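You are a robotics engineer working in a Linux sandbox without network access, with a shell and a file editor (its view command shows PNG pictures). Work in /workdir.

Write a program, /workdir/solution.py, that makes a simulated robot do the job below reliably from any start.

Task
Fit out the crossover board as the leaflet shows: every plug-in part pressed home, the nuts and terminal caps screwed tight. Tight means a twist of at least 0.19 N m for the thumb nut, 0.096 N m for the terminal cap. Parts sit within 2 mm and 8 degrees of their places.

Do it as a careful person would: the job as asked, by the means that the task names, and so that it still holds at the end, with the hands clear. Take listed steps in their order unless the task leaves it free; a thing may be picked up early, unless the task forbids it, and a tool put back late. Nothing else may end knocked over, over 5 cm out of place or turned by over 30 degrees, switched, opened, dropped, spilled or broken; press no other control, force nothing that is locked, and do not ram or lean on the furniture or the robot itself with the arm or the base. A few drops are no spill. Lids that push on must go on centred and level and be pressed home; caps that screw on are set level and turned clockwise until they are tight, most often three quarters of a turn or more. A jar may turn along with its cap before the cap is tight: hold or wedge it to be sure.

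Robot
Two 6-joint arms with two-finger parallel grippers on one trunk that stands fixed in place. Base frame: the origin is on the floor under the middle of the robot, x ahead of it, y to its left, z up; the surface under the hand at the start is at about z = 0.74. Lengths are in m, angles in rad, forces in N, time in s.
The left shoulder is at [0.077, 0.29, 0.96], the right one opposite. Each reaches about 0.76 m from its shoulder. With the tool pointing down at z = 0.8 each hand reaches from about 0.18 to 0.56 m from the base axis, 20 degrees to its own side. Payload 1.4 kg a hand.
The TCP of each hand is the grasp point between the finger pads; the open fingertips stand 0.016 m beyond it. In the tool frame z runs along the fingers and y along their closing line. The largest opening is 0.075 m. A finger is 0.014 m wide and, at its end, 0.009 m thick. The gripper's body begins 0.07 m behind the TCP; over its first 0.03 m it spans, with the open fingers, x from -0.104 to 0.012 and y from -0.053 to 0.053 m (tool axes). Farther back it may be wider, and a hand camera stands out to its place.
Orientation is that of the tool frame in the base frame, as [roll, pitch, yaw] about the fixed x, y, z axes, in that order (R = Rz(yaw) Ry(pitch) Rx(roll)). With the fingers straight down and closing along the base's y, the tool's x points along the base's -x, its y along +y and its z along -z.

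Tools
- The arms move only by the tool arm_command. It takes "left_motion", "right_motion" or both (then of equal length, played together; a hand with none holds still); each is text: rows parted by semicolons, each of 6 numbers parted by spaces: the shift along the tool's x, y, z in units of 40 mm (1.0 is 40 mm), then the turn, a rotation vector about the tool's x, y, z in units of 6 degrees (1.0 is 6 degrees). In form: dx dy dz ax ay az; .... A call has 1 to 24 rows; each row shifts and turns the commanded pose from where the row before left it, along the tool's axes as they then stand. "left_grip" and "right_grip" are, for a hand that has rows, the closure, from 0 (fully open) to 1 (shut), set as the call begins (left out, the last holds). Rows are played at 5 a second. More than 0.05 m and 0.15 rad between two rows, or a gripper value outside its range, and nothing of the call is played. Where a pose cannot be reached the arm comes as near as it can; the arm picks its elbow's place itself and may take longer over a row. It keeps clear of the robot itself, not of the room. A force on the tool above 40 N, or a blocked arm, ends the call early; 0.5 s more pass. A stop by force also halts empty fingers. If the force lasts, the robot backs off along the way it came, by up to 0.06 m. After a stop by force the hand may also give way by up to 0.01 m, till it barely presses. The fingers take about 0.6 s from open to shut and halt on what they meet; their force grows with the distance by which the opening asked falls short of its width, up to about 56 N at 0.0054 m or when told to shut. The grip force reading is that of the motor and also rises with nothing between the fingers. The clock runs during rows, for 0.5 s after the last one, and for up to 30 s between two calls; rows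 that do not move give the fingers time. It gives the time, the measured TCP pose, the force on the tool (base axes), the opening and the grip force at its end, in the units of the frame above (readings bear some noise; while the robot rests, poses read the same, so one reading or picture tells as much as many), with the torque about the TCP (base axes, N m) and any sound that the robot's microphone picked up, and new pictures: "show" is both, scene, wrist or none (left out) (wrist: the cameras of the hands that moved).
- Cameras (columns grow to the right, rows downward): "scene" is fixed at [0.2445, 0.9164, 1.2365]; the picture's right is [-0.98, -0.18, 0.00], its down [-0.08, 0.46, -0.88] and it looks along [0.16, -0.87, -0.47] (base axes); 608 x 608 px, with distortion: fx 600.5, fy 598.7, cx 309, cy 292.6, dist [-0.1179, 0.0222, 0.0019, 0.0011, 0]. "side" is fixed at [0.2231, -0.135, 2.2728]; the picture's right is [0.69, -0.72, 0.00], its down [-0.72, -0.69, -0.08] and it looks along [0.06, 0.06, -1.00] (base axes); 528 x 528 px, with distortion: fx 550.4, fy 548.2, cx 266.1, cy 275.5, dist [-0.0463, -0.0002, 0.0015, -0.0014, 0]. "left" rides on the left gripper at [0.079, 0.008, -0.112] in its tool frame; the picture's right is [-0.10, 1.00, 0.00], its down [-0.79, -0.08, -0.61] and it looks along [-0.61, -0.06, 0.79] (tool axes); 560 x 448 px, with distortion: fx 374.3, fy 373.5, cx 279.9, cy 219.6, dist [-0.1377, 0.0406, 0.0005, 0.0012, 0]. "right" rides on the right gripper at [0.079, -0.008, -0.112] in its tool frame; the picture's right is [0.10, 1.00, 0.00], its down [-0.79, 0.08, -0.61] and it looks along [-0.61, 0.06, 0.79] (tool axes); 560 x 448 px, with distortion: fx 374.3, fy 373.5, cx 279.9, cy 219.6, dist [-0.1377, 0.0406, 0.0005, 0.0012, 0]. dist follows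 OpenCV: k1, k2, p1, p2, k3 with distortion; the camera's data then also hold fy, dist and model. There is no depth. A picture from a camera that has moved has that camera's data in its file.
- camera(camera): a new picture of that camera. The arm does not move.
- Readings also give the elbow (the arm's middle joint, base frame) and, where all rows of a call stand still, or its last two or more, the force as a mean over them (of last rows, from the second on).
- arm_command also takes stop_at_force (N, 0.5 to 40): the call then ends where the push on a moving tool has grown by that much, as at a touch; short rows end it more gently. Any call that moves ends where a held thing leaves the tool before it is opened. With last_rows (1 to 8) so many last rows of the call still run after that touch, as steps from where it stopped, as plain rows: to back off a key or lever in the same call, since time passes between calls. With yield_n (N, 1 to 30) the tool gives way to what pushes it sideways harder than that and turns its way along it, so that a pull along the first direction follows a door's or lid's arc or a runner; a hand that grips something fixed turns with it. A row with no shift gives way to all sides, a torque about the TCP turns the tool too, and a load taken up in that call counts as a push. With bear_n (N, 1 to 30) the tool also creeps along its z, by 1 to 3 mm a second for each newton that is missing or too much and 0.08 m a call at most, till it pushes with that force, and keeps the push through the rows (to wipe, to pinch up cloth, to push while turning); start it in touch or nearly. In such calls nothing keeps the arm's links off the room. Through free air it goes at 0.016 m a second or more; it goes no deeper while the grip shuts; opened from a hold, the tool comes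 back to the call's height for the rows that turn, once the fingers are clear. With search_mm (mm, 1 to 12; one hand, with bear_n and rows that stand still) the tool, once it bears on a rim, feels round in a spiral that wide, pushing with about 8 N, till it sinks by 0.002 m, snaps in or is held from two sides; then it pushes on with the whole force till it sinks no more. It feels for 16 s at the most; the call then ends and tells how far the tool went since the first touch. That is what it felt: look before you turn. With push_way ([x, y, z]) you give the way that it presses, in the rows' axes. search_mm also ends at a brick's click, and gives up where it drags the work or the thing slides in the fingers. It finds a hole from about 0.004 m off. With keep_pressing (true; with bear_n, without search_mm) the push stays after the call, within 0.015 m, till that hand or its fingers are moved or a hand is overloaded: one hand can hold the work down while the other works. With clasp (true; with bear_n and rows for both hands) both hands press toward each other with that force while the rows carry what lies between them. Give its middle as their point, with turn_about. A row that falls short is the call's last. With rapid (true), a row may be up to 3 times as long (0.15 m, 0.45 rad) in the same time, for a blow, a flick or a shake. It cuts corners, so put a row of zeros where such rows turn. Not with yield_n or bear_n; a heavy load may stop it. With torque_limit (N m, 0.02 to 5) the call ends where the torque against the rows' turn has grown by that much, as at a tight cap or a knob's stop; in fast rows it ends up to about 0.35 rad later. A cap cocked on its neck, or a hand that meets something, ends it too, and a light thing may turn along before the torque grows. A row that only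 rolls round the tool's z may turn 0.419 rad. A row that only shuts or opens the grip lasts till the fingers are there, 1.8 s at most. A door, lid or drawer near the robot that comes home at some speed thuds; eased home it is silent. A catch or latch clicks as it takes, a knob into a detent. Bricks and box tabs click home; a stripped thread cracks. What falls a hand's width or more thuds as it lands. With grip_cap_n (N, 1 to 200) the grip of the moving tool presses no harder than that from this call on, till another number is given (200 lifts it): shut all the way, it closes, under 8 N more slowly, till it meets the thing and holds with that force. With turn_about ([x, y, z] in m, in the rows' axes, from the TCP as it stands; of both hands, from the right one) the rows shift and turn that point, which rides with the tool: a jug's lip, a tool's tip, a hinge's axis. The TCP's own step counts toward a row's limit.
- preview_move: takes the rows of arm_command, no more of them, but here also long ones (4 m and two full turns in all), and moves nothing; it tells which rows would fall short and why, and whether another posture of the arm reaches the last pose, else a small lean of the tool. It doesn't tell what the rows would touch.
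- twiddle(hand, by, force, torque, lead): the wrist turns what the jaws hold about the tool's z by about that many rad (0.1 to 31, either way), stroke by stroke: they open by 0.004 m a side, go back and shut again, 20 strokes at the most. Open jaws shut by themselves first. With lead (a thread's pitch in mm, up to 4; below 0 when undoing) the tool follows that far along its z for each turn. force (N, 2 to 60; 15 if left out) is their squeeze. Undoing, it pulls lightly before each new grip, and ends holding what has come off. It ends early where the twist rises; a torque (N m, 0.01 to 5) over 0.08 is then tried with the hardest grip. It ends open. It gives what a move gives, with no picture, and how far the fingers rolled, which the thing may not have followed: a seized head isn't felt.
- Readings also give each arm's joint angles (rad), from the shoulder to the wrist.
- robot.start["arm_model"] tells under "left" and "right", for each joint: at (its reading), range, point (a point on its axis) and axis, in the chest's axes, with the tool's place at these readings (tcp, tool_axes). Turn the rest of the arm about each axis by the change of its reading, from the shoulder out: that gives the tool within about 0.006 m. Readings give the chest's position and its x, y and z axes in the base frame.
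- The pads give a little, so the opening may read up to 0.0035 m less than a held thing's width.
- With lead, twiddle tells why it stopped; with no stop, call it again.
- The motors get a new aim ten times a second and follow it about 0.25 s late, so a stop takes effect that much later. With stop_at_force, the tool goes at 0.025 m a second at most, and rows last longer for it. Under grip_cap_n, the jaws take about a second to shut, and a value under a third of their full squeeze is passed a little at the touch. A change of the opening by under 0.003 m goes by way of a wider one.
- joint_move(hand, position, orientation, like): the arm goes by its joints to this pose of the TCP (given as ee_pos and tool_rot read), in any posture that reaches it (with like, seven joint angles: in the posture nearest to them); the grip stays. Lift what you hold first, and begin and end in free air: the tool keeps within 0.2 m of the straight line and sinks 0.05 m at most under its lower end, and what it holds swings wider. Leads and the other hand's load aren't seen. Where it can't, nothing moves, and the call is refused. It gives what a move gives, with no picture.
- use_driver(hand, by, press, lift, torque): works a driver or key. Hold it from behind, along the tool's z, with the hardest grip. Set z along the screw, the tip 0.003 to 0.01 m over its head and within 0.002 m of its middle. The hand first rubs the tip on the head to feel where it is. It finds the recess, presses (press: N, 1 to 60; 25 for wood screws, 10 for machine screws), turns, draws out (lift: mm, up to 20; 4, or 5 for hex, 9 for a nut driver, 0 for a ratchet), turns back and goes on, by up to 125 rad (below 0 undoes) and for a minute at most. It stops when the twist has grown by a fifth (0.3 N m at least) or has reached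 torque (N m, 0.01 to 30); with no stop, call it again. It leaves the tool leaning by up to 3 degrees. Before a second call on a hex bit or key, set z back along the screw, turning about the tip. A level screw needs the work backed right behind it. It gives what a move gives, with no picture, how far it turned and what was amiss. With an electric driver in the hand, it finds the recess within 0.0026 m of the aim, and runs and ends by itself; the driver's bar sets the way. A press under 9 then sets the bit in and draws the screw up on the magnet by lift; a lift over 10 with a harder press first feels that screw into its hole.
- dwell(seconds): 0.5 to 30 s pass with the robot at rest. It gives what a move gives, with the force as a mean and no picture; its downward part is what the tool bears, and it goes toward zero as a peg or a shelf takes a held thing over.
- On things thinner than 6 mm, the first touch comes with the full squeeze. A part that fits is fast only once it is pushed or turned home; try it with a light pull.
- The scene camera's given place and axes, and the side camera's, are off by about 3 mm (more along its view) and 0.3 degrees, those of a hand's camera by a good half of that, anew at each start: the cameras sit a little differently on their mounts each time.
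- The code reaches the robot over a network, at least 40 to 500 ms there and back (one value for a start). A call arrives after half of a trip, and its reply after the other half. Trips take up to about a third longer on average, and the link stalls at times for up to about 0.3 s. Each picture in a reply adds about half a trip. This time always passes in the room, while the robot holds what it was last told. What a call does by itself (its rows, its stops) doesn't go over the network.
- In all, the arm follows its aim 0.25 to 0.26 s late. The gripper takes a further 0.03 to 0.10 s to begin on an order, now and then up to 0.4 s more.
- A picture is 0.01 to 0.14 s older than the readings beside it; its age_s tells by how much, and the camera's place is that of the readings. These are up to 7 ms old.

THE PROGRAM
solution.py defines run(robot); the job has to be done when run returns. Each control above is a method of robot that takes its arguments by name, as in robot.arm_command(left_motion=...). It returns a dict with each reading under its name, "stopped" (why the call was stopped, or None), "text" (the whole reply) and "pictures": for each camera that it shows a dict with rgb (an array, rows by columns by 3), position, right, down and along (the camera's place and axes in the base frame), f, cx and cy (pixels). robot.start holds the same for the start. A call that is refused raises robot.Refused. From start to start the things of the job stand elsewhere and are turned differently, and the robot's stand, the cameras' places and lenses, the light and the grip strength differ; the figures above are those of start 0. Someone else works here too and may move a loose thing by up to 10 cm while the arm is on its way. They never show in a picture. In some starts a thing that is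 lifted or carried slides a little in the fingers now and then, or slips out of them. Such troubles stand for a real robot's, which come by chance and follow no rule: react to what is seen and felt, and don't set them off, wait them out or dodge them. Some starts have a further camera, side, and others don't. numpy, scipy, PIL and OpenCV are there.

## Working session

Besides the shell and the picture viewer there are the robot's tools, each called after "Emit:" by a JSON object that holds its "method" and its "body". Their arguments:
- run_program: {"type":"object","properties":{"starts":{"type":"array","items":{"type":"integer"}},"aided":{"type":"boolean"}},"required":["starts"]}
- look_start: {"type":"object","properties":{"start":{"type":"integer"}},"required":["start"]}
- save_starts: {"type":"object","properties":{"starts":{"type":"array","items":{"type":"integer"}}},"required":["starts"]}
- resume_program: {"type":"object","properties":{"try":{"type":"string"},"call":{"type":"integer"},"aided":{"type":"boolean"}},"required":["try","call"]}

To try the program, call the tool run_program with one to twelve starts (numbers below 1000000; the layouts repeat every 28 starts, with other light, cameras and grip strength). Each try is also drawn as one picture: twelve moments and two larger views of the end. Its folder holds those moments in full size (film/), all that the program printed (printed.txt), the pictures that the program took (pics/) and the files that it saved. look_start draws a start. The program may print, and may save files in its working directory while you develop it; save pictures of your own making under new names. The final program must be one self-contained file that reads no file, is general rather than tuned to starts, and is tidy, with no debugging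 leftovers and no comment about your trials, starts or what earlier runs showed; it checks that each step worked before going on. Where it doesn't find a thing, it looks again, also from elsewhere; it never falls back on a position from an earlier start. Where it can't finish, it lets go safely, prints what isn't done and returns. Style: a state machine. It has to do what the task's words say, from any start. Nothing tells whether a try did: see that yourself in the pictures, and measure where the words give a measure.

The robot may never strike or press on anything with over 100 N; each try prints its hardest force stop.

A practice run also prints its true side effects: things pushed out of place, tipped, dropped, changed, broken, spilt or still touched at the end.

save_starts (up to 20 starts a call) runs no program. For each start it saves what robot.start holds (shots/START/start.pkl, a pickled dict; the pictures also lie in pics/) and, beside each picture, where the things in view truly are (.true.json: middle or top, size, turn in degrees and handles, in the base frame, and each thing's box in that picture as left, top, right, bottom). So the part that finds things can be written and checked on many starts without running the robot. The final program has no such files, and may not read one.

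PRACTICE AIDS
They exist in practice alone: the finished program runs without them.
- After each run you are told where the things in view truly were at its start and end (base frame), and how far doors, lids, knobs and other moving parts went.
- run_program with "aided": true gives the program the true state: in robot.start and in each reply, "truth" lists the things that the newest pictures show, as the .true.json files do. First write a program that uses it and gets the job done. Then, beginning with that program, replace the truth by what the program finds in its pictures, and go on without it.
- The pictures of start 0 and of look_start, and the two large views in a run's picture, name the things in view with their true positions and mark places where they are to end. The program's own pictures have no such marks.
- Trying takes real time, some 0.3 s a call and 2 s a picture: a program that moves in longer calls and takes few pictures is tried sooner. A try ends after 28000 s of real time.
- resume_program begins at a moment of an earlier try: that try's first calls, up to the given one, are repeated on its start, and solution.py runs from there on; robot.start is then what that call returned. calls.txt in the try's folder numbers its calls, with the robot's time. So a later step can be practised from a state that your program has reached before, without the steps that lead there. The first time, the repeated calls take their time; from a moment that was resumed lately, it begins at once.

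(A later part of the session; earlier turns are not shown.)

```bash
cd /workdir; cat src/m_fit.py
```

```text
from l_work import *


# ------------------------------------------------------------------- fitting

LIGHT_GRIP = 10


def chance_to_enter(kind, guesses, spots, blur):
    """The chance that a part goes in at each of the spots, if the right one is each of the guesses (x, y and turn)."""
    off = np.abs(guesses - spots[..., None, :])
    miss = np.hypot(off[..., 0] + off[..., 2] * kind.pitch / 2, off[..., 1])
    return 0.45 - 0.45 * np.tanh((miss - (1.1 if kind.pitch else 1.5 if kind.torque else 2.2)) / blur)


class Fitter(Handler):
    """Plugs parts in, sets them on their studs and screws them down."""

    @staticmethod
    def offset(arm, pose):
        """Where the part in the hand is from a pose: x, y and turn, and its height."""
        off = untwist(inv(pose) @ arm.pose @ arm.load.in_hand)
        return off[[0, 1, 5]], off[2]

    def touch_down(self, arm, pose, spot, top, bottom):
        """Lower the part at a spot near the pose, from the height top until it rests or reaches the height bottom."""
        part = arm.load
        heights = np.concatenate([[top] * 2, np.arange(top, bottom, -2.0), [bottom]])
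        path = arm.solve(pose @ shift([[*spot[:2], z] for z in heights]) @ turn(2, spot[2]) @ inv(part.in_hand))
        aims = arm.aims(np.vstack([pace({arm: np.array([arm.joints, path[0]])}, 0.4)[arm], path]))
        strain = arm.strain(path[-1], part.in_hand[:3, 3], [0, 0, -1.5])
        self.play({arm: np.vstack([aims, aims[-1] + np.outer([0.5, 1], strain)])}, hold=2)

    @property
    def has_snapped(self):
        return self.sounds.count('snap') > self.sounds.count('pop')

    def press_home(self, arm, pose):
        """Press a plug-in part that rests on its socket, and tell whether it has snapped in."""
        point, rest = arm.load.in_hand[:3, 3], self.offset(arm, pose)[1]
        for force in (17, 26):
            self.press(arm, point, [0, 0, -force])
            if self.has_snapped or self.offset(arm, pose)[1] > rest - 0.2 * force - 2:
                break
        self.press(arm, point, [0, 0, -1])
        return self.has_snapped

    def slip_over(self, arm, place, pose):
        """Let a coil slide down its stud, with a wiggle where it sticks; tell whether it has taken the stud."""
        (spot, height), wiggles = self.offset(arm, pose), [3 * EX, -3 * EX, 3 * EY, -3 * EY]
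        while height > 2.5:
            self.touch_down(arm, pose, spot, height, max(height - 10, -1))
            before, (spot, height) = height, self.offset(arm, pose)
            if height > before - 2:
                if height > place.lift - 8 or not wiggles:
                    break
                spot += wiggles.pop()
        return height < 14

    def find_way_in(self, arm, place, pose):
        """Set the part down at the likeliest spots, one after the other, until it goes into its socket or onto its stud.

        A nut or cap first feels the top of its stud, so that it shows when it sinks below that."""
        kind, lift, self.sounds = place.kind, place.lift, []
        turn_doubt = (2.5 if kind.round else 1.2) * DEG * bool(kind.pitch)
        guesses = np.clip(self.random.standard_t(4, (1500, 3)), -4, 4) * [1.1, 1.1, turn_doubt]
        weights, bias, spot = np.ones(len(guesses)), np.zeros(3), np.zeros(3)
        highest, bottom = lift - 2.5, lift - (2 if kind.pitch else 6)
        if kind.torque:
            self.touch_down(arm, pose, 5 * (inv(pose) @ arm.pose)[:3, 1] * [1, 1, 0], lift + 7, bottom - 1)
            highest = self.offset(arm, pose)[1]
            bottom = highest - 6
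        for _ in range(10):
            self.touch_down(arm, pose, spot + bias, lift + 7, bottom)
            landed, height = self.offset(arm, pose)
            chances, highest = chance_to_enter(kind, guesses, landed, 0.5), max(highest, height)
            worth = chances @ weights > 0.2 * np.max(chance_to_enter(kind, guesses, guesses[:200], 1.0) @ weights)
            if kind.torque:
                if height + 2 < highest < lift + 5:
                    return
            elif not kind.pitch:
                if height < lift - 3 and self.slip_over(arm, place, pose):
                    return
            elif arm.adrift or (height < highest - 3 and not self.has_snapped):
                break
            elif worth and self.press_home(arm, pose):
                return
            if worth or not kind.pitch:
                weights *= 1 - chances
            bias = np.clip(bias + 0.5 * (spot - landed), [-4, -4, -4 * DEG], [4, 4, 4 * DEG])
            spot = guesses[np.argmax(chance_to_enter(kind, guesses, guesses[:200], 1.0) @ weights)]
        arm.load.oriented = kind in COILS
        raise Trouble(f'the {kind.name} does not go in')

    def put_in(self, arm, place):
        """Take the part in the hand to its place; a nut or cap is given its first turn."""
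        part, kind, before = arm.load, place.kind, arm.load.in_hand
        (cost,), (pose,), (span,) = self.fitting(arm, place, Grasps(kind, inv(before)[None]))
        if not np.isfinite(cost):
            raise Trouble(f'the {kind.name} cannot be fitted from this grasp')
        reply = self.go_alone(arm, arm.solve(shift([0, 0, place.lift + 15]) @ pose @ inv(before)))
        moved = self.check_hold(arm, self.look(arm, reply))
        if (moved and part.failures < 3) or not (part.steady or part.failures):
            raise Trouble(f'the {kind.name} has moved in the fingers')
        arm.clear_opening = arm.opening
        self.find_way_in(arm, place, pose)
        if kind.torque:
            entered = shift([0, 0, self.offset(arm, pose)[1]]) @ pose
            self.swing(arm, entered, inv(part.in_hand), 0, -span, push=2, speed=1, torque_limit=0.1)
        self.press(arm, part.in_hand[:3, 3], [0, 0, 0])
        self.let_go(arm)
        part.pose, part.place, part.rough = shift([0, 0, kind.thread]) @ pose, place, False
        return self.look(arm, self.withdraw(arm, show='wrist'))

    def swing(self, arm, pose, grasp, start, end, push=0.0, wait=0, speed=1.8, **options):
        """Turn the hand round a part at the pose, after wait rows for the fingers; returns the reply."""
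        rows = pace({arm: arm.solve(pose @ turn(2, np.linspace(start, end, 20)) @ grasp)}, speed)[arm]
        aims = arm.aims(rows) + arm.strain(rows, inv(grasp)[:3, 3], [0, 0, -push])
        return self.play({arm: np.vstack([arm.aim] * wait + [aims])}, hold=1, rapid=speed > 1,
                         expected=['torque grew', 'left the tool'], **options)

    @staticmethod
    def swung(arm, pose, grasp):
        """How far the hand has turned clockwise from the pose."""
        now = inv(pose) @ arm.pose @ inv(grasp)
        return (0.5 - np.arctan2(now[1, 0], now[0, 0])) % (2 * np.pi) - 0.5

    def screw_down(self, part):
        """Turn a nut or cap that sits on its stud, stroke by stroke, until it is tight."""
        place, kind = part.place, part.kind
        grasps, options = head_grasps(kind), []
        for arm in self.arms:
            costs, poses, spans = self.fitting(arm, place, grasps)
            best = np.argmin(costs + grasps.cost)
            options.append((costs[best] + grasps.cost[best], arm, grasps.poses[best], poses[best], spans[best]))
        cost, arm, grasp, seat, span = min(options, key=lambda option: option[0])
        if not np.isfinite(cost):
            raise Trouble(f'the {kind.name} is out of reach')
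        height, wide = part.pose[2, 3] - seat[2, 3], kind.size[0] + 2 * MARGINS[0]
        part.pose = pose = shift([0, 0, height]) @ seat
        self.look(arm, self.go_alone(arm, arm.solve(pose @ grasp @ shift([0, 0, -APPROACH])), wide))
        self.close_in(arm, part, grasp)
        arm.trim = np.eye(4)
        torque = 1.6 * kind.torque + 0.1
        for stroke in range(int((height + 3) / kind.lead * 2 * np.pi / span) + 3):
            reply = self.swing(arm, pose, grasp, 0, -span, push=1.5 * (stroke == 0), wait=4,
                               grips={arm: 0}, grip_cap_n=LIGHT_GRIP, torque_limit=0.1)
            if arm.opening < kind.size[0] - 5:
                raise Trouble(f'the {kind.name} is not on its stud')
            if reply['stopped'] or height < -1:
                if self.wrench(arm, pose, grasp, span, torque):
                    part.pose = place.pose
                    return self.look(arm, self.withdraw(arm, show='wrist'))
                torque = max(0.9 * torque, 1.4 * kind.torque)
            angle = self.swung(arm, pose, grasp)
            height -= kind.lead * angle / (2 * np.pi)
            part.pose = pose = shift([0, 0, max(height, 0)]) @ seat
            self.swing(arm, pose, grasp, -angle, 0, wait=2, grips={arm: wide})
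        raise Trouble(f'the {kind.name} does not get tight')

    def wrench(self, arm, pose, grasp, span, torque):
        """Twist slowly with the full grip for as long as the stroke lasts; tell whether the part stands up to the torque."""
        self.grip(arm, 0, grip_cap_n=FULL_GRIP, hold=2)
        angle, stopped = self.swung(arm, pose, grasp), False
        for _ in range(8):
            if angle > span - 10 * DEG:
                break
            stops = self.swing(arm, pose, grasp, -angle, -min(angle + 40 * DEG, span), speed=0.25, torque_limit=torque)['stopped']
            before, angle = angle, self.swung(arm, pose, grasp)
            if stopped and stops and angle - before < 6 * DEG:
                return True
            stopped = bool(stops)
        return False
```

View /workdir/dev/t.png

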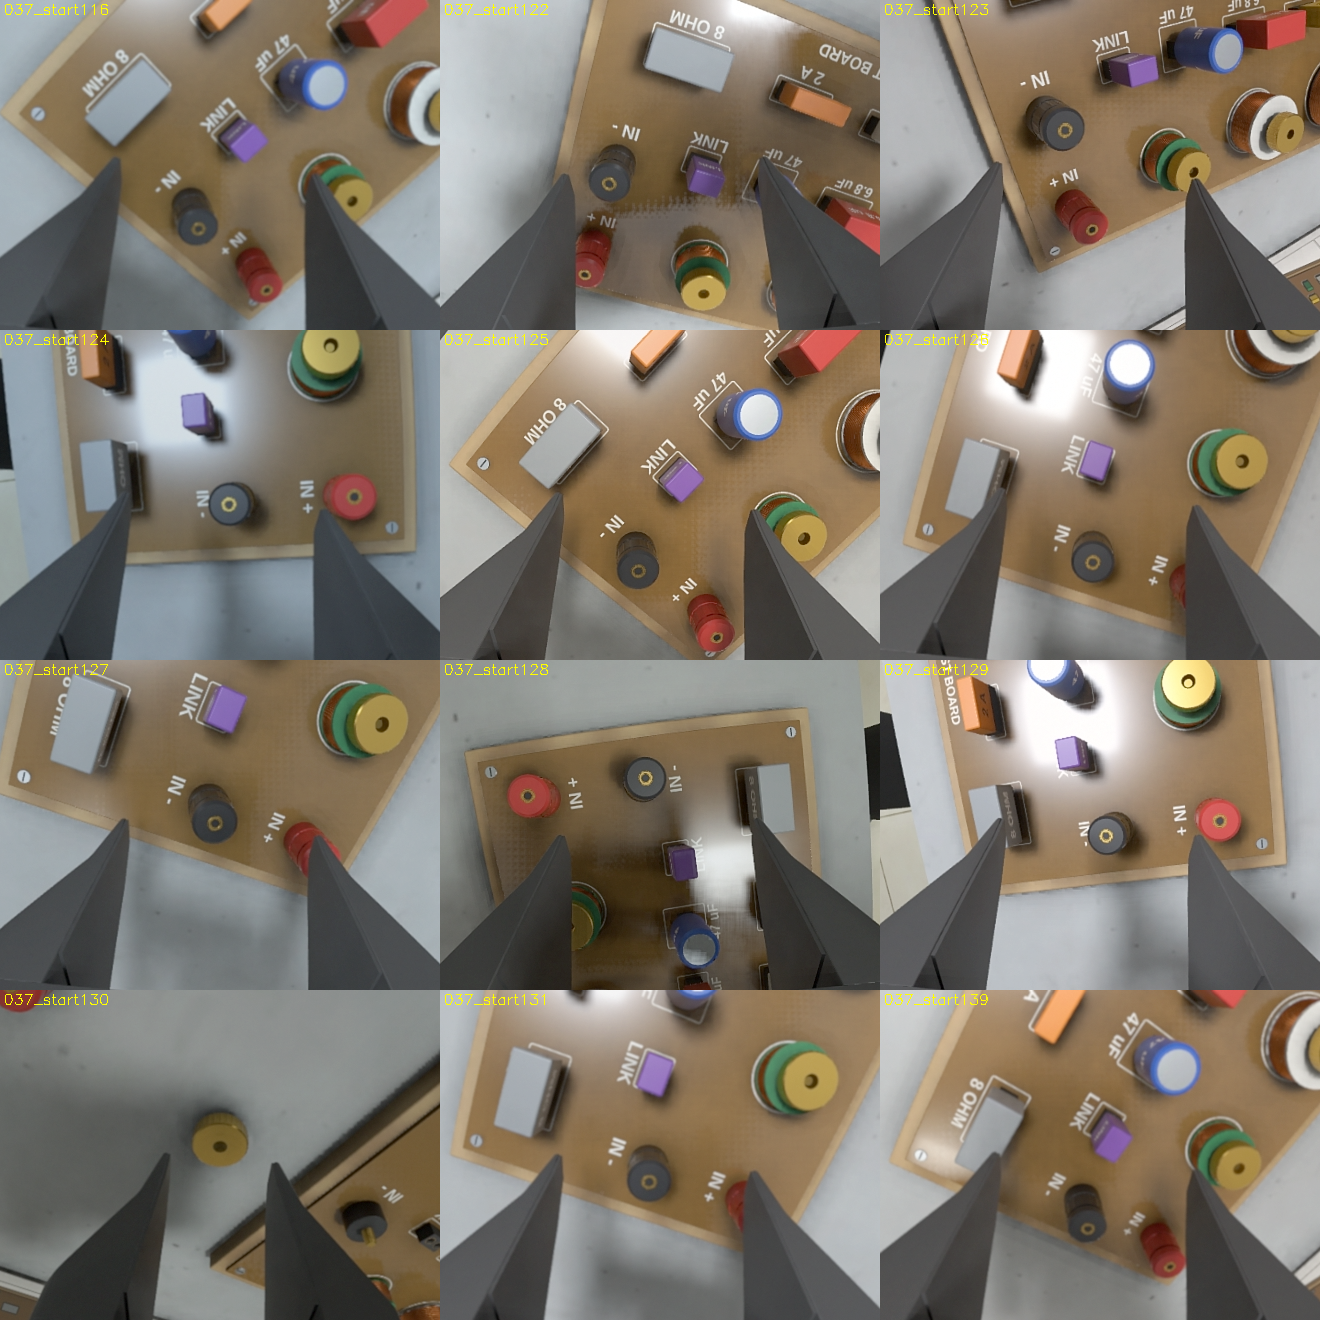

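```bash
cd /workdir; cat src/k_see.py src/n_main.py
```

```text
from j_grasp import *
from contextlib import suppress
from itertools import product


# ------------------------------------------------------------------- looking

BENCH = np.array([[TABLE_FRONT + 4, -560], [335, 595]])
LOOKALIKES = {CEMENT: LOAD, NUT: BOX, RED_CAP: FILM, SMALL_COIL: POWER}
LOOKALIKES |= {twin: kind for kind, twin in LOOKALIKES.items()}
PLAINEST_FIRST = [[kind for kind in KINDS if kind.colour in HUES], [LARGE_COIL, MEDIUM_COIL], [BLACK_CAP, CEMENT], [LOAD]]


class Looker(Planner):
    """Finds the board, the leaflet and the parts, and measures them."""

    def __init__(self, robot):
        super().__init__(robot)
        self.leaflet = self.last_seen = None
        self.spares, self.mistaken = [], []

    def find_leaflet(self, views, margin):
        """Take the leaflet for an obstacle, which reaches margin mm beyond what the views suggest."""
        picture = self.robot.start['pictures']['scene']
        low, high = np.array([(50, -340), (380, 340)])
        if self.leaflet is not None:
            low, high = np.maximum(low, self.leaflet[:2, 3] - 130), np.minimum(high, self.leaflet[:2, 3] + 130)
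            points = apply(self.leaflet, leaflet_probes()[0][:, 0])
            views = sorted(views, key=lambda view: -view.sees(view.project(points)).sum())[:8]
        self.leaflet = search_leaflet([View(picture, self.calibration.arms['base'] @ camera_pose(picture))] + views, low, high)
        sheet = Solid(self.leaflet @ shift([8, 0, 140]), [13 + margin / 4, 216 + margin, 165])
        prop = Solid(self.leaflet @ shift([57, 0, 140]), [62 + margin / 4, 165 + 1.6 * margin, 165])
        foot = Solid(self.leaflet @ turn(1, -LEAFLET_SLANT) @ shift([95, 0, 0]), [95, 212 + margin, 3])
        self.backdrop = [BACK_OF_BENCH, sheet, prop, foot]

    def seat_cameras(self):
        for arm in self.arms:
            view = self.view(arm, self.robot.start['pictures'][arm.side])
            seat, support, information = fit_seat(view, arm.side, arm.opening)
            if support > 0.4:
                self.calibration.seats[arm.side] = (seat, np.linalg.cholesky(information).T)
        self.calibration.fit()

    def lock_on(self, arm):
        """Search a view from high above for the board, and take it as the arm's first sighting."""
        calibration, views = self.calibration, []
        for _ in range(6):
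            for joints in self.viewpoints(arm, np.zeros(3), (300, 350), (55, 85), views, (8, 16)):
                views.append(self.view(arm, self.picture(arm.side, self.go_alone(arm, joints))))
                view, fits = views[-1], []
                area = min(3 * calibration.doubt(arm.side, arm.joints), 130)
                for view.pose in search_board(view, area, np.array([-5, -2.5, 0, 2.5, 5]) * DEG)[:4]:
                    fits.append(track_board(view, FITTINGS, 8) or (None, None, 0))
                view.pose, information, good = max(fits, key=lambda fit: fit[2])[:3]
                if good >= 40:
                    calibration.add(arm.side, arm.joints, arm.sense, view.pose, information)
                    calibration.fit(4)
                    return view
                view.pose = arm.pose @ arm.mount
        raise Trouble('the board is not to be found')

    def calibrate(self, arm, count):
        """Look at the board in the postures about which the least is known."""
        views = []
        for _ in range(count):
            target = np.array([0, self.random.uniform(-70, 70), 0])
            choices = self.viewpoints(arm, target, (190, 260), (50, 88), count=40)
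            if choices:
                doubts = np.array([self.calibration.doubt(arm.side, joints) for joints in choices])
                with suppress(NoWay):
                    views.append(self.look_from(arm, choices[np.argmin(np.abs(doubts - 4))]))
        return views

    def find_board(self):
        self.seat_cameras()
        self.find_leaflet([], 80)
        views = []
        for arm in self.arms:
            views.append(self.lock_on(arm))
            self.find_leaflet(views, 60)
            views += self.calibrate(arm, 5)
        return views

    def nearer_arm(self, point):
        return min(self.arms, key=lambda arm: norm(arm.foot[:3, 3] - point))

    def survey(self, area, views):
        """Add to the views until each spot of an area of the table has been seen from two sides."""
        spots = np.stack(np.meshgrid(*map(np.arange, area[0] + 5, area[1], (25, 25)), TABLE + 8), -1).reshape(-1, 3)
        spots = spots[gaps(np.c_[spots, np.zeros(len(spots))][:, None], self.backdrop) > 10]
        lens = {arm: self.view(arm, self.robot.start['pictures'][arm.side]) for arm in self.arms}

        def shows(view):
            return view.sees(view.project(spots)) & (norm(spots - view.eye) < 430) & (unit(view.eye - spots)[:, 2] > 0.68)

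        wanted = np.maximum(2 - sum((shows(view) for view in views), np.zeros(len(spots))), 0)
        for _ in range(26):
            if np.sum(wanted ** 2) <= 0.015 * len(spots):
                break
            side = spots[np.argmax(wanted * (2000 + spots[:, 1])), 1]
            targets = self.random.choice(spots, 3, p=unit(wanted * np.exp((spots[:, 1] - side).clip(None, 0) / 120)) ** 2)
            options = []
            for target in targets:
                arm = self.nearer_arm(target)
                for joints in self.viewpoints(arm, target, (250, 340), (55, 88), aims=(0, 14), count=8):
                    lens[arm].pose = self.calibration.camera(arm.side, joints)
                    fresh = min([norm(view.eye - lens[arm].eye) for view in views] + [80]) / 80
                    options.append((fresh * shows(lens[arm]) @ wanted ** 2, arm, joints))
            gain, arm, joints = max(options, key=lambda option: option[0], default=(0, None, None))
            if gain:
                with suppress(NoWay):
                    views.append(self.look_from(arm, joints))
                    wanted = np.maximum(wanted - shows(views[-1]), 0)
            else:
                wanted[norm(spots[:, None] - targets).min(1) < 40] = 0
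        return views

    def take_stock(self, area, views):
        """Replace what is known of the loose parts in an area of the table by what the views show."""
        x, y = np.meshgrid(*map(np.arange, area[0], area[1], (3.0, 3.0)), indexing='ij')
        grid = np.stack([x, y, np.where((np.abs(x) < 95) & (np.abs(y) < 150), 8, -6)], -1)
        dots = np.concatenate([grid, 0 * grid[..., :1]], -1)[..., None, :]
        known = self.loose() + self.spares
        inside = [part for part in known if np.all((part.pose[:2, 3] > area[0] + 10) & (part.pose[:2, 3] < area[1] - 10))]
        self.parts, self.spares = [part for part in self.parts if part not in known], []
        total, weights = colour_maps(views, grid, self.backdrop[1:] + self.things())
        total *= ((gaps(dots, self.backdrop[1:]) > 12) & (x > TABLE_FRONT + 8))[..., None]
        for group, count in product(PLAINEST_FIRST, (2, 5)):
            total *= gaps(dots, self.things())[..., None] > 4
            kinds = [kind for kind in group if self.missing(kind)]
            spots = [(kind, *spot) for kind in kinds
                     for spot in colour_spots(kind, total, weights, grid, self.missing(kind) + (3 if kind.colour in HUES else 5))]
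            spots += [(part.kind, part.pose[:3, 3], 0.5) for part in inside if part.kind in kinds
                      and not any(kind is part.kind and norm((spot - part.pose[:3, 3])[:2]) < 6 for kind, spot, _ in spots)]
            found = [self.sight(*spot, views, count) for spot in spots]
            found += [part for part in known if part.kind in kinds and part not in inside + self.spares]
            for part in sorted(filter(None, found), key=lambda part: -part.score):
                if not self.is_taken(part):
                    (self.parts if self.missing(part.kind) else self.spares).append(part)

    def loose(self):
        return [part for part in self.parts if not part.place and part.in_hand is None]

    def missing(self, kind):
        return max(sum(place.kind is kind for place in PLACES) - sum(part.kind is kind for part in self.parts), 0)

    def is_taken(self, part):
        """Whether something else is known to be where the part seems to lie."""
        middle, lying = part.pose[:3, 3], [each for each in self.parts if each.in_hand is None]
        core = place_balls(part.pose, part_balls(part.kind) * [0.55, 0.55, 0.55, 0])
        return (gaps(core, [each.solids[0] for each in lying if not each.rough]) < -1
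                or any(norm(each.pose[:2, 3] - middle[:2]) < max(16, each.kind.half[0]) for each in lying)
                or any(kind is part.kind and norm(spot - middle) < 12 for kind, spot in self.mistaken))

    def sight(self, kind, spot, clarity, views, count):
        """The part near the spot, if it is there, as the best two of the count nearest views show it."""
        ring, solids = spot + norm(kind.half) * np.array([EX, EY, -EX, -EY]), BOARD + RAILS + self.things()
        merits = [view.sees(view.project(ring)).mean() ** 2 * view.scale(spot) * unit(view.eye - spot)[2] ** 2 for view in views]
        fits = []
        for view in [views[k] for k in np.argsort(merits)[::-1][:count] if merits[k] > 0.2]:
            pose, support = self.fit_resting(kind, [view], spot, 13 if kind is LOAD else max(9, 0.8 * kind.half[0]), solids, 2)
            fits.append((support, likeness(kind, pose, [view], solids), pose, view))
        if not fits:
            return None
        fits = sorted(fits, key=lambda fit: -fit[0] - fit[1])[:2]
        support, colour = np.mean([fit[:2] for fit in fits], 0)
        part = Part(kind, max(fits, key=lambda fit: fit[0])[2], support + colour + clarity, support < 0.64)
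        self.orient(part, [fit[3] for fit in fits], solids)
        return part if support > 0.3 and colour > (0.05 if kind is LOAD else 0.15) and support + colour > 0.62 else None

    @staticmethod
    def fit_resting(kind, views, spot, reach, solids, count):
        """The best fit to the views of a part that rests on the table, the board or a rail, and its support."""
        x, y = spot[:2]
        edge = gaps(np.array([[x, y, -1, 0]]), BOARD + RAILS)
        levels = [TABLE] * bool(edge > -0.5 or max(abs(x) - 90, abs(y) - 145) > 0) + [0] * bool(edge < reach)
        poses = np.concatenate([resting_poses(kind, x, y, level) for level in levels])
        moves = square_grid(reach, 1.5, (-1.5, 1.5) if len(views) > 1 else (0,))
        scores = outline_scores(kind, views, poses, moves, solids)
        if not kind.pitch:
            scores *= 0.85 + 0.15 * poses[:, 2, 2:3]
        fits = [fit_part(kind, views, pose, spread_along(inv(pose), [5, 5, 2], [1, 1, 8]), solids, (4, 3, 2))[:2]
                for pose in best_few(poses, moves, scores, count)]
        return max(fits, key=lambda fit: fit[1])

    @staticmethod
    def fit_leaning(kind, views, spot, solids):
        """The best fit to the views of a part in any attitude, and its support."""
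        poses, moves = leaning_poses(kind, spot), square_grid(10, 2, np.arange(-8, 15, 2))
        fits = [fit_part(kind, views, pose, spread_along(np.eye(4), [4] * 3, [10] * 3), solids, (6, 4, 3, 2))[:2]
                for pose in best_few(poses, moves, outline_scores(kind, views, poses, moves, solids, 1.0), 10)]
        corners = np.c_[body_edges(kind)[0][:, -1], np.zeros(len(body_edges(kind)[0]))]
        sunk = [-gaps(place_balls(pose, corners), [TABLE_TOP] + BOARD + RAILS) for pose, _ in fits]
        return max(((pose, support - 0.04 * max(depth - 2, 0)) for (pose, support), depth in zip(fits, sunk)), key=lambda fit: fit[1])

    @staticmethod
    def orient(part, views, solids):
        """Turn the part's pose so that it has its top where the views show it; a coil is the same either way up."""
        kind, poses = part.kind, part.pose @ turnings(part.kind)
        evidence = poses[:, 2, 2] if kind in COILS else top_evidence(kind, views, poses, solids)
        part.pose = poses[np.argmax(evidence + 1.5 * bool(kind.torque) * (poses[:, 2, 2] > 0.9))]
        part.oriented = kind in COILS or (kind is not CAN and lead_of_best(evidence, poses) > 4)
        if kind.torque:
            part.pose = fit_part(kind, views, part.pose, spread_along(np.eye(4), [1.5] * 3, [0.5] * 3), solids)[0]

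    def measure(self, part, views, leaning):
        """Fit a loose part, or one that looks like it, to close views; tell whether they bear it out."""
        spot, fits = part.pose[:3, 3], []
        solids = BOARD + RAILS + [solid for solid in self.things(part) if solid.distance(spot) > 2]
        twins = {place.kind for place in PLACES if place.kind is LOOKALIKES.get(part.kind) and not (part.sure or self.filled(place))}
        for kind in [part.kind, *twins]:
            pose, support = self.fit_resting(kind, views, spot, 12, solids, 5)
            if leaning:
                other, better = self.fit_leaning(kind, views, spot, solids)
                pose, support = (other, better) if better > support + 0.04 else (pose, support)
            fits.append((support, kind, pose))
        support, kind, pose = max(fits, key=lambda fit: fit[0] + 0.03 * (fit[1] is part.kind))
        colour = likeness(kind, pose, views, solids)
        if support < 0.42 or colour < (0.0 if kind in (CEMENT, LOAD) and support > 0.6 else 0.12 if kind is LOAD else 0.25):
            return False
        part.kind, part.pose, part.score, part.rough = kind, pose, support + colour + 1, support < 0.68 and not leaning
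        part.sure = support > 0.68
        self.orient(part, views, solids)
        return True

    def filled(self, place):
        return next((part for part in self.parts if part.place is place), None)

    def look_closely(self, point, count, views=()):
        """The views, and count more of a point from other sides."""
        arm, views = self.nearer_arm(point), list(views)
        for _ in range(count):
            views += [self.look_from(arm, joints) for joints in self.viewpoints(arm, point, apart_from=views)]
        return views

    def is_seated(self, part, views):
        """Whether the views bear out that a part is where it was put."""
        kind, solids = part.kind, BOARD + self.things(part)
        pose, support, _ = fit_part(kind, views, part.pose, spread_along(np.eye(4), [1, 1, 3], [1, 1, 2]), solids)
        off = (pose - part.pose)[:3, 3]
        coloured = kind.colour not in HUES or likeness(kind, pose, views, solids) > 0.15
        return support > 0.45 and norm(off[:2]) < 2 and abs(off[2]) < 2.5 and coloured

    def confirm(self, part, views):
        """Whether a part is where it was put, as the views or else fresh ones show."""
        return self.is_seated(part, views) or self.is_seated(part, self.look_closely(part.pose[:3, 3], 3))

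    def inspect(self, part):
        """Look at a loose part from close by, and tell whether it is there."""
        views, there = [], False
        for count in (2, 1):
            views = self.look_closely(part.pose[:3, 3], count, views)
            there = bool(views) and self.measure(part, views, count == 1)
            propped = gaps(place_balls(part.pose, part_balls(part.kind)), BOARD + RAILS + self.things(part)) < 3
            if there and not (part.rough or propped):
                break
        for other in self.parts:
            if there and other.rough and norm(other.pose[:3, 3] - part.pose[:3, 3]) < 70:
                self.measure(other, views, True)
        return there
from m_fit import *
from collections import Counter
from enum import Enum, auto


# --------------------------------------------------------- the state machine

class State(Enum):
    FIND_BOARD = auto()
    SURVEY = auto()
    CHOOSE = auto()
    LOCATE = auto()
    SEARCH = auto()
    PICK = auto()
    EXAMINE = auto()
    DECIDE = auto()
    SET_DOWN = auto()
    FIT = auto()
    TIGHTEN = auto()
    RECOVER = auto()
    REVIEW = auto()
    FINISH = auto()
    END = auto()


MOST_FAILURES = 12


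class Job:
    """Fits out the board place by place. Each state is a method of the same name that returns the next state."""

    def __init__(self, robot):
        self.rig = Fitter(robot)
        self.done, self.failures = set(), Counter()
        self.views, self.surveyed, self.looked_nearby = [], False, False
        self.place = self.part = None
        self.passes = self.reviews = 0

    def run(self):
        state = State.FIND_BOARD
        while state is not State.END:
            state = self.step(state)

    def step(self, state):
        try:
            return getattr(self, state.name.lower())()
        except (Trouble, ValueError) as trouble:
            print(f'{state.name}: {trouble}')
            self.failures[self.place] += 1
            if self.part:
                self.part.failures += 1
            return State.RECOVER if self.failures[self.place] < MOST_FAILURES + 4 else State.FINISH

    def find_board(self):
        self.views = self.rig.find_board()
        return State.SURVEY

    def survey(self):
        rig = self.rig
        rig.survey(BENCH, self.views)
        rig.find_leaflet(self.views, 0)
        rig.take_stock(BENCH, self.views)
        self.views, self.surveyed = [], True
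        return State.CHOOSE

    def choose(self):
        """Go on with the first open place in the leaflet's order; a nut needs its coil."""
        self.part = None
        for self.place in PLACES:
            below = [place for place in PLACES if (place.x, place.y) == (self.place.x, self.place.y) and place.z < self.place.z]
            if self.place not in self.done and self.failures[self.place] < MOST_FAILURES and self.done.issuperset(below):
                return State.TIGHTEN if self.rig.filled(self.place) else State.LOCATE
        self.place = None
        return State.REVIEW

    def locate(self):
        """Take a close look at a part for the place, above all at one that lies loose on the board."""
        rig, kind = self.rig, self.place.kind
        parts = [part for part in rig.loose() if part.kind is kind or (part.kind is LOOKALIKES.get(kind) and not part.sure)]
        if not parts:
            return State.SEARCH
        self.part = part = min(parts, key=lambda part: (part.kind is not kind, part.failures - 5 * part.on_board, -part.score))
        if not rig.inspect(part):
            rig.parts.remove(part)
            rig.mistaken.append((part.kind, part.pose[:3, 3]))
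            rig.last_seen = part.pose[:3, 3]
            return State.SEARCH
        self.looked_nearby = False
        if part.kind is not kind:
            part.sure = True
            return State.LOCATE
        off = (part.pose - self.place.pose)[:3, 3]
        if norm(off[:2]) > 2 or part.pose[2, 2] < 0.99 or off[2] > (self.place.lift - 2 if kind.torque else 2):
            return State.PICK
        part.place, part.rough = self.place, False
        if not kind.torque:
            self.done.add(self.place)
        return State.CHOOSE

    def search(self):
        """Look around where a part was last seen; if that is not known, or has been of no use, look over the whole bench."""
        rig, spot = self.rig, self.rig.last_seen
        if spot is None:
            rig.mistaken.clear()
        self.looked_nearby, rig.last_seen = spot is not None and not self.looked_nearby, None
        self.failures[self.place] += 1 if self.looked_nearby else 2
        area = np.clip(np.clip(spot[:2], *BENCH) + [[-140], [140]], *BENCH) if self.looked_nearby else BENCH
        rig.take_stock(area, rig.survey(area, []))
        return State.CHOOSE

    def pick(self):
        """Take the part up; if it cannot be reached, move the nearest one away."""
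        rig, self.passes = self.rig, 0
        way, _ = rig.best_way(self.part, self.place)
        start = way[0] if way else rig.best_shift(self.part)
        if start is None:
            middle = self.part.pose[:3, 3]
            others = [part for part in rig.loose() if part is not self.part and norm(part.pose[:3, 3] - middle) < 90]
            self.part = min(others, key=lambda part: norm(part.pose[:3, 3] - middle) + 30 * part.failures, default=None)
            start = self.part and rig.inspect(self.part) and rig.best_shift(self.part)
        if not start:
            raise Trouble(f'the {self.place.kind.name} cannot be reached')
        rig.pick_up(start[0], self.part, start[1])
        if not way:
            return State.SET_DOWN
        return State.DECIDE if self.part.steady and self.part.oriented else State.EXAMINE

    def examine(self):
        self.rig.examine(self.rig.holder)
        return State.DECIDE if self.part.steady else State.SET_DOWN

    def decide(self):
        """Fit the part from the present grasp if that will do; else pass it to the other hand, or lay it aside."""
        rig, arm, part = self.rig, self.rig.holder, self.part
        most = max(4 - self.passes, 0) if part.kind.pitch or part.in_hand[2, 2] > -0.6 else 0
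        way = rig.plan_way(self.place, {arm: Grasps(part.kind, inv(part.in_hand)[None])}, min(most, 3))[0]
        if way is None:
            return State.SET_DOWN
        if len(way) == 1:
            return State.FIT if part.oriented else State.EXAMINE
        self.passes += 1
        rig.hand_over(arm, way[1][1])
        return State.DECIDE if part.steady else State.EXAMINE

    def set_down(self):
        self.failures[self.place] += 1
        self.rig.lay_aside(self.rig.holder)
        return State.CHOOSE

    def fit(self):
        self.check(self.rig.put_in(self.rig.holder, self.place))
        if not self.place.kind.torque:
            self.done.add(self.place)
        return State.CHOOSE

    def tighten(self):
        self.part = part = self.rig.filled(self.place)
        if self.failures[self.place]:
            self.check(*self.rig.look_closely(part.pose[:3, 3], 2))
        self.check(self.rig.screw_down(part))
        self.done.add(self.place)
        return State.CHOOSE

    def check(self, *views):
        if not self.rig.confirm(self.part, views):
            self.reopen(self.part)
            raise Trouble(f'the {self.part.kind.name} does not sit as it should')

    def recover(self):
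        """Get the hands clear, and find out what they still hold."""
        rig = self.rig
        rig.get_clear()
        if not self.surveyed:
            return State.SURVEY if self.views else State.FIND_BOARD
        if not rig.holder:
            return State.CHOOSE if rig.last_seen is None else State.SEARCH
        return State.SET_DOWN if self.part.kind is not self.place.kind or self.part.failures % 4 == 0 else State.EXAMINE

    def review(self):
        """Look the board over, and give each place that is still open another chance."""
        rig, self.reviews = self.rig, self.reviews + 1
        if self.reviews > 2:
            return State.FINISH
        for y in (100, 0, -100):
            views = rig.look_closely(np.array([0, y, 15]), 2)
            for part in [part for part in rig.parts if part.place in self.done and abs(np.clip(part.place.y, -100, 100) - y) <= 50]:
                if not rig.confirm(part, views):
                    print(f'REVIEW: the {part.kind.name} is not in its place')
                    self.reopen(part)
        self.failures.clear()
        return State.FINISH if self.done.issuperset(PLACES) else State.CHOOSE

    def reopen(self, part):
        self.done.discard(part.place)
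        part.place, part.rough = None, True

    def finish(self):
        """Lay down what is still held, park the arms and tell what is not done."""
        rig = self.rig
        for _ in range(3):
            try:
                rig.get_clear()
                if rig.holder:
                    rig.lay_aside(rig.holder)
                rig.travel({arm: PARKED[arm.side] for arm in rig.arms})
                break
            except (Trouble, ValueError) as trouble:
                print(f'FINISH: {trouble}')
        for place in PLACES:
            if place not in self.done:
                print(f'Not done: the {place.kind.name} at x = {place.x} mm, y = {place.y} mm on the board')
        return State.END


def run(robot):
    Job(robot).run()
```

```bash
cd /workdir; cat src/l_work.py
```

```text
from k_see import *


# ------------------------------------------------------------------ handling

FULL_GRIP, GENTLE_GRIP = 200, 20


class Handler(Looker):
    """Picks parts up, looks at them in the hand, passes them on and lays them aside."""

    @property
    def holder(self):
        return next((arm for arm in self.arms if arm.load), None)

    def check_hold(self, arm, view, shifts=(2, 0.4, 2), turns=(0.7, 4, 0.7)):
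        """Measure with a hand's own camera how the part sits in its fingers, and tell whether it has moved in them.

        That camera tells little along its line of sight, so a large change has to fit much better than a small one."""
        part = arm.load
        kind, pose, axes = part.kind, arm.pose @ part.in_hand, inv(part.in_hand)
        x, _, z = (part.in_hand - arm.mount)[:3, 3]
        slight = spread_along(axes @ turn(1, np.arctan2(x, z)), (1, 0.3, 0.4), (0.3, 0.5, 0.3))
        near, support, _ = fit_part(kind, [view], pose, slight, radii=(4, 3, 2))
        far, better = refit(kind, view, pose, spread_along(axes, shifts, turns))
        first, second = (view.project(apply(fit, part_balls(kind)[:, :3])) for fit in (near, far))
        gain = (better - support) * (norm(first - second).max() > 1.5 * view.scale(pose[:3, 3]))
        moved = gain > 0.2 and support < 0.48
        part.in_hand, part.steady = inv(arm.pose) @ (far if moved else near), support > 0.42 and gain < 0.17
        return moved

    def close_in(self, arm, part, grasp):
        """Bring the open fingers round a part; they are lined up with it before their tips get there."""
        arm.clear_opening = arm.opening
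        depth = FINGER_TIP + 3 - apply(inv(grasp), part_balls(part.kind)[:, :3])[:, 2].min()
        backs = [min(depth, APPROACH - 8)] + [7] * bool(depth > 18) + [0]
        for back in backs:
            tool = part.pose @ grasp @ shift([0, 0, -back])
            for allowed in (3.5, 4.5):
                self.slide(arm, tool, 0.35 if back == backs[0] else 0.15, hold=1)
                if norm(self.settle(arm, tool)) < allowed:
                    break
            else:
                raise Trouble('the fingers have met something')

    def take(self, arm, part, widths, force=FULL_GRIP):
        """Shut the fingers on a part that is between the widths wide. It comes to lie in the middle between them, and
        square to the pads where the opening tells of its flanks."""
        kind = part.kind
        self.grip(arm, 0, hold=1 if force == FULL_GRIP else 4, grip_cap_n=force)
        if not widths[0] - 4.5 < arm.opening < widths[1] + 1.5:
            raise Trouble(f'the fingers have missed the {kind.name}')
        part.in_hand = hold = inv(arm.pose) @ part.pose
        flanks = [unit(hold[1, :3] * [1, 1, 0])] if kind.round else [EX, EY, -EX, -EY]
        ways = [hold[:3, :3] @ flank for flank in flanks if -4.5 < arm.opening - norm(flank * kind.size) < 1.5]
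        way = max([way for way in ways if way[1] > 0.55], key=lambda way: way[1], default=EY)
        hold[:3, :3] = Rotation.from_rotvec(np.cross(way, EY) / np.sinc(np.arccos(min(way[1], 1)) / np.pi)).as_matrix() @ hold[:3, :3]
        hold[1, 3] = (arm.opening + 1.5 - np.abs(hold[1, :3]) @ kind.size) / 2 * np.round(hold[1, 2])
        for each in self.arms:
            each.load = part if each is arm else None

    def let_go(self, arm):
        part, arm.load = arm.load, None
        part.pose, part.in_hand = arm.pose @ part.in_hand, None
        arm.clear_opening = arm.opening + 2 * MARGINS[2] + 2

    def rise(self, arm):
        """How far a hand has to rise for its part to be clear of the things next to it."""
        balls = place_balls(arm.pose @ arm.load.in_hand, part_balls(arm.load.kind))
        middle = np.append(balls[:, :2].mean(0), balls[:, 2].min())
        tops = [(solid.centre + solid.extent)[2] for solid in self.things() if solid.distance(middle) < 12]
        return max([30] + [top + 10 - middle[2] for top in tops])

    def withdraw(self, arm, **options):
        """Take a hand out of a tight spot: with a load it rises, without one it opens and backs off."""
        if not arm.load and arm.opening < arm.clear_opening - 1.5:
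            self.play({arm: arm.joints[None]}, {arm: arm.clear_opening}, hold=1, grip_cap_n=FULL_GRIP)
        goal = shift([0, 0, self.rise(arm)]) @ arm.pose if arm.load else arm.pose @ shift([0, 0, -APPROACH + 5])
        path = np.clip(arm.solve(between(arm.pose, goal, 8)), JOINT_LOW, JOINT_HIGH)
        arm.clear_opening = None
        return self.follow({arm: path}, 0.3, hold=1, **options)

    def get_clear(self):
        """After a mishap, give up a part that has left the fingers, and take the hands out of tight spots."""
        self.call('dwell', seconds=0.6)
        for arm in self.arms:
            if arm.has_lost_load:
                self.parts.remove(arm.load)
                arm.load, self.last_seen = None, arm.pose[:3, 3]
        for arm in self.arms:
            if arm.clear_opening is not None:
                self.withdraw(arm)

    def pick_up(self, arm, part, grasp):
        kind, grasps = part.kind, Grasps(part.kind, grasp[None])
        width, margin = grasps.width[0], self.margins(arm, part, grasps)[0][0]
        square = np.abs(grasp[2, 1]) < 0.02 and (kind.round or np.abs(grasp[:2, 1]).max() > 0.999)
        reply = self.go_alone(arm, arm.solve(part.pose @ grasp @ shift([0, 0, -APPROACH])), min(width + 2 * margin, OPEN))
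        view, solids = self.look(arm, reply), BOARD + RAILS + self.things(part)
        if share_in_sight(kind, view, part.pose, solids) > 0.4:
            pose, support = refit(kind, view, part.pose, spread_along(inv(part.pose), [2, 2, 0.7], [0.5, 0.5, 2]), solids)
            coloured = kind.colour not in HUES or likeness(kind, pose, [view], solids) > 0.1
            if support < 0.3 or norm((pose - part.pose)[:3, 3]) > 6 or not coloured:
                raise Trouble(f'the {kind.name} is not where it was')
            part.pose = pose
        self.close_in(arm, part, grasp)
        self.take(arm, part, (width, width) if square else (min(kind.size), width), FULL_GRIP if square else GENTLE_GRIP)
        view = self.look(arm, self.withdraw(arm, show='wrist'))
        self.check_hold(arm, view, *() if square else ((2, 2, 1), (2, 4, 8)))

    def meet(self, giver, stands, opening):
        """Take both arms to the first of the stands that they can get to; returns the reply."""
        taker = self.other(giver)
        for offer, wait in islice(stands, 6):
            with suppress(NoWay):
                return self.travel({giver: offer, taker: wait}, {taker: opening}, show='wrist')
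        raise Trouble('the hands cannot meet')

    def watches(self, arm, sides, farthest):
        """Stands at which the other hand's camera looks at the held part from one of its sides."""
        viewer, draw = self.other(arm), lambda low, high: self.random.uniform(low, high, 400)
        tools = (self.random.choice(sides, 400) @ shift(draw(160, farthest)[:, None] * EZ) @ turn(0, np.pi)
                 @ turn(2, draw(-np.pi, np.pi)) @ turn(0, -draw(4, 16) * DEG) @ inv(viewer.mount))
        tools = tools[hands_gap(arm.load.in_hand @ tools, arm.opening, OPEN) > 23]
        if len(tools):
            for offer, watch in self.meetings(arm, inv(arm.load.in_hand), self.random.choice(tools, 6000), 0):
                if self.room_between({arm: offer, viewer: watch}, {arm: arm.opening, viewer: OPEN}) > 22:
                    yield offer, watch

    def present(self, arm, used):
        """Hold a part up to the other hand's camera so that its pins show, from a side not yet used; returns that view.

        The can is shown from nearly straight below, other parts from about their own level."""
        part, viewer = arm.load, self.other(arm)
        kind, grasp = part.kind, inv(part.in_hand)
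        hand, body = Hand(grasp, arm.opening), Solid(np.eye(4), kind.half, kind.round)
        pins = np.vstack([pin_strokes(kind).reshape(-1, 3) * end for end in ((1,) if kind.round else (1, -1))])
        best, leeway = (165 * DEG, 15 * DEG) if kind is CAN else (90 * DEG, 53 * DEG)
        slants = self.random.uniform(-1, 1, 100)
        sides = turn(2, self.random.uniform(-np.pi, np.pi, 100)) @ turn(1, best + leeway * slants)
        merits = [np.mean(~hand.hides(160 * way, pins) & ~body.hides(160 * way, pins)) - 0.8 * abs(slant) * leeway
                  - np.mean(hand.hides(160 * way, part_balls(kind)[:, :3]))
                  - 0.5 * sum(norm(way - side) < 0.6 * leeway for side in used)
                  for way, slant in zip(sides[:, :3, 2], slants)]
        stands = (stand for count in range(4, 64, 3) for stand in self.watches(arm, sides[np.argsort(merits)[-count:]], 196 + count))
        return self.look(viewer, self.meet(arm, stands, OPEN))

    def showings(self, arm, count):
        """Views of a held part from several sides, each with the part's pose in it and its support; they also correct the hold."""
        part, used = arm.load, []
        for _ in range(count):
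            view, own, steady = self.present(arm, used), self.look(arm), part.steady
            steady &= not self.check_hold(arm, own)
            held, axes = arm.pose @ part.in_hand, inv(part.in_hand)
            pose, support = refit(part.kind, view, held, spread_along(axes, [2.5] * 3, [1, 3 if steady else 8, 1]))
            slips = spread_along(axes, (1, 0, 1), (0, 1 / DEG, 0))
            slip = slips @ untwist(inv(held) @ pose)
            if support > 0.55 and (not steady or abs(slip[4]) > 4 * DEG):
                part.in_hand = part.in_hand @ twist(slip @ slips)
                self.check_hold(arm, own, turns=(0.7, 0.7, 0.7))
            part.steady |= steady or support > 0.58 - 0.08 * part.moves
            used.append(unit(apply(inv(pose), view.eye)))
            yield view, pose, support

    def find_roll(self, arm):
        """Turn the can's pose in the hand so that it has its pins where two views of its bottom agree that they are."""
        part, angles, found = arm.load, np.arange(0, 180, 0.5) * DEG, []
        for view, pose, _ in self.showings(arm, 5):
            evidence = roll_evidence(view, pose, turn(2, angles))
            if evidence is None:
                part.in_hand, found = part.in_hand @ turn(0, np.pi), []
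            elif evidence.max() > 0.15:
                roll = angles[np.argmax(evidence)]
                near = [wrap(other - roll, np.pi) for other in found if abs(wrap(other - roll, np.pi)) < 4 * DEG]
                found.append(roll)
                if near:
                    part.in_hand = part.in_hand @ turn(2, roll + np.mean(near + [0]))
                    return
        raise Trouble('the pins of the can capacitor are not to be seen')

    def find_top(self, arm):
        """Turn a part's pose in the hand so that it has its top where it is seen."""
        part, kind, turns, evidence = arm.load, arm.load.kind, turnings(arm.load.kind), 0
        for view, pose, support in self.showings(arm, 3):
            evidence = evidence + support * top_evidence(kind, [view], pose @ turns)
            if kind.torque:
                evidence += 0.4 * top_evidence(kind, [self.look(arm)], arm.pose @ part.in_hand @ turns)
            if lead_of_best(evidence, turns) > 1.5 + bool(kind.torque) and (part.steady or np.argmax(evidence)):
                break
        part.steady &= evidence.max() > -1 - part.moves
        evidence[0] += 1.5 * part.oriented
        part.in_hand = part.in_hand @ turns[np.argmax(evidence)]
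        if np.argmax(evidence) and kind.torque:
            next(self.showings(arm, 1))

    def examine(self, arm):
        """Find out with both hands' cameras how the part sits in the fingers, and which way up."""
        part = arm.load
        if part.kind is CAN:
            self.find_roll(arm)
        elif part.kind.pitch or not part.oriented:
            self.find_top(arm)
        else:
            for _ in self.showings(arm, 3):
                if part.steady:
                    break
        part.oriented = True

    def hand_over(self, giver, taken):
        """Pass a part on to the other hand's grasp taken, unless it has shifted so that the hands would touch."""
        taker, part = self.other(giver), giver.load
        width, before = Grasps(part.kind, taken[None]).width[0], part.in_hand
        stands = (stand for _ in range(10) for stand in self.meetings(giver, inv(before), taken))
        reply = self.meet(giver, stands, width + 2 * MARGINS[1])
        views = [self.look(arm, reply) for arm in (giver, taker)]
        self.check_hold(giver, views[0])
        if hands_apart(part.kind, inv(part.in_hand), Grasps(part.kind, taken[None]))[0] < 0.5:
            return
        part.pose, support = refit(part.kind, views[1], giver.pose @ part.in_hand, spread_along(np.eye(4), [1.5] * 3, [1] * 3))
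        if support < 0.25:
            raise Trouble(f'the {part.kind.name} is not where it should be')
        self.close_in(taker, part, taken)
        self.take(taker, part, (width, width))
        giver.clear_opening, taker.clear_opening = giver.opening + 2 * MARGINS[2] + 2, None
        self.grip(giver, giver.clear_opening, grip_cap_n=FULL_GRIP)
        reply = self.follow({arm: self.line(arm, arm.pose @ shift([0, 0, -25])) for arm in self.arms}, 0.3, show='wrist')
        giver.clear_opening = None
        self.check_hold(taker, self.look(taker, reply))
        part.oriented &= part.kind is not CAN

    def lay_aside(self, arm):
        """Put the part on the open table, where it can best be taken from to its place."""
        part, options = arm.load, []
        place = min((place for place in PLACES if place.kind is part.kind), key=lambda place: bool(self.filled(place)))
        goal = (arm.pose[:3, 3] + place.pose[:3, 3]) / 2 if part.kind.pitch else place.pose[:3, 3]
        for pose in islice(self.free_places(arm, part, goal), 14):
            options.append((self.best_way(Part(part.kind, pose), place)[1] + 0.15 * len(options), pose))
            if np.isfinite([cost for cost, _ in options]).sum() > 5:
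                break
        if not options:
            raise Trouble(f'there is no room for the {part.kind.name}')
        pose = min(options, key=lambda option: option[0])[1]
        reply = self.go_alone(arm, arm.solve(shift([0, 0, 28]) @ pose @ inv(part.in_hand)))
        self.check_hold(arm, self.look(arm, reply))
        arm.clear_opening = arm.opening
        self.slide(arm, shift([0, 0, 0.5]) @ pose @ inv(part.in_hand), 0.2, hold=1)
        self.press(arm, part.in_hand[:3, 3], [0, 0, -2], rows=2)
        self.let_go(arm)
        part.moves += 1
        self.withdraw(arm)
```

```bash
cd /workdir; cat runs/037_start130/printed.txt | head -30; wc -l runs/037_start130/log.txt; cat dev/measset.py; cat dev/state.py; cat dev/t122.py
```

```text
FIT: the large coil has moved in the fingers
PICK: the medium coil is not where it was
FIT: the medium coil does not go in
PICK: the fingers have met something
TIGHTEN: the thumb nut is not on its stud
PICK: the thumb nut cannot be reached
FIT: the thumb nut does not go in
FIT: the thumb nut does not go in
FIT: the thumb nut does not go in
PICK: the thumb nut is not where it was
PICK: the thumb nut is not where it was
PICK: the thumb nut is not where it was
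ABORT
437 runs/037_start130/log.txt
"""Pickle the state on entering measure / first take_stock in runs: python dev/measset.py RUN..."""
import sys,pickle,os
sys.path[:0]=['/workdir/dev','/workdir/src']
import replay as RP
for run in sys.argv[1:]:
    def prepare(S,R):
        def dump(m,a,name):
            d={k:v for k,v in m.__dict__.items() if k not in('robot','reply')};d['args']=a
            pickle.dump(d,open(f'/tmp/state_{run[:3]}_{run.split("start")[1]}_{name}.pkl','wb'))
        old,stock=S.Looker.measure,S.Looker.take_stock;seen=[]
        def new(m,*a):
            dump(m,a,f'{R.n}m{len(seen)}');seen.append(0);return old(m,*a)
        def new2(m,*a):
            if not seen: dump(m,a,'stock')
            return stock(m,*a)
        S.Looker.measure,S.Looker.take_stock=new,new2
    RP.replay(run,prepare=prepare);print(run,end='; ',flush=True)
"""Replay a run and pickle the rig's state (at calls, or on entering methods) so it can be loaded under the current sources."""
import sys,pickle,io,copy,numpy as np
sys.path[:0]=['/workdir/dev','/workdir/src']
def save(run,uptos,methods=()):
    import replay as RP
    def prepare(S,R):
        def hook(cls,name,always):
            old=getattr(cls,name)
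            def new(self,*a,**k):
                if always or R.n in uptos: dump(self,R.n,name*always,a if always else ())
                return old(self,*a,**k)
            setattr(cls,name,new)
        hook(S.Rig,'call',False);hook(S.Mover,'picture',False)
        for name in methods: hook(S.Fitter,name,True)
    def dump(m,n,name,a):
        d={k:v for k,v in m.__dict__.items() if k not in('robot','reply')};d['args']=a
        pickle.dump(d,open(f'/tmp/state_{run.split("_")[0]}_{run.split("start")[1]}_{n}{name}.pkl','wb'));print('saved',n,name,flush=True)
    RP.replay(run,max(uptos),prepare=prepare)
def load(run,n):
    import n_main as N, replay as RP,os
    class U(pickle.Unpickler):
        def find_class(s,mod,name): return getattr(N,name) if mod=='sol' else super().find_class(mod,name)
    f=f'/tmp/state_{run.split("_")[0]}_{run.split("start")[1]}_{n}.pkl'
    d=U(open(f if os.path.exists(f) else f'/tmp/state_{run[:3]}_{n}.pkl','rb')).load()
    m=N.Fitter.__new__(N.Fitter);m.__dict__.update(d);m.robot=RP.Replay(run) if os.path.exists(f'/workdir/runs/{run}/pics') else None
    def fix(x):
        if isinstance(x,N.Place): return next(q for q in N.PLACES if (q.x,q.y,q.z)==(x.x,x.y,x.z))
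        if isinstance(x,N.Kind): return next(k for k in N.KINDS if k.name==x.name)
        if isinstance(x,N.Part): x.kind=fix(x.kind);x.place=fix(x.place)
        return x
    for p in m.parts+m.spares: fix(p)
    c=m.calibration
    if 'foot' not in c.arms['left']:
        old=N.inv(c.arms['base']);c.state=np.zeros(64);c.state[:2]=(old[:2,3]-c.USUAL[:2])/70;c.arms=c.unpack(c.state);c.fit(8)
    m.args=[fix(a) for a in d.get('args',())]
    return m
if __name__=='__main__': save(sys.argv[1],[int(a) for a in sys.argv[2:] if a.isdigit()],[a for a in sys.argv[2:] if not a.isdigit()])
import sys;sys.path[:0]=['/workdir/dev','/workdir/src']
import state,glob,replay
from hold import *
replay.Replay=lambda r:None
RIV={NUT:[BOX,FUSE],BOX:[NUT],FUSE:[NUT],RED_CAP:[FILM],FILM:[RED_CAP],SMALL_COIL:[POWER],POWER:[SMALL_COIL]}
k=int(sys.argv[1])
for f in sorted(glob.glob('/tmp/state_036_*m*.pkl'))[k::2]:
    _,r,s,n=f[:-4].split('_');m=state.load(f'{r}_start{s}',n);part,views,lean=m.args
    if part.kind not in RIV: continue
    spot=part.pose[:3,3];solids=BOARD+RAILS+[x for x in m.things(part) if x.distance(spot)>2];out=[]
    for kind in [part.kind]+RIV[part.kind]:
        pose,sup=m.fit_resting(kind,views,spot,12,solids,5);out.append(f'{kind.name[:5]} {sup:.2f} {likeness(kind,pose,views,solids):.2f}')
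    print(' | '.join(out),s,n,flush=True)
```

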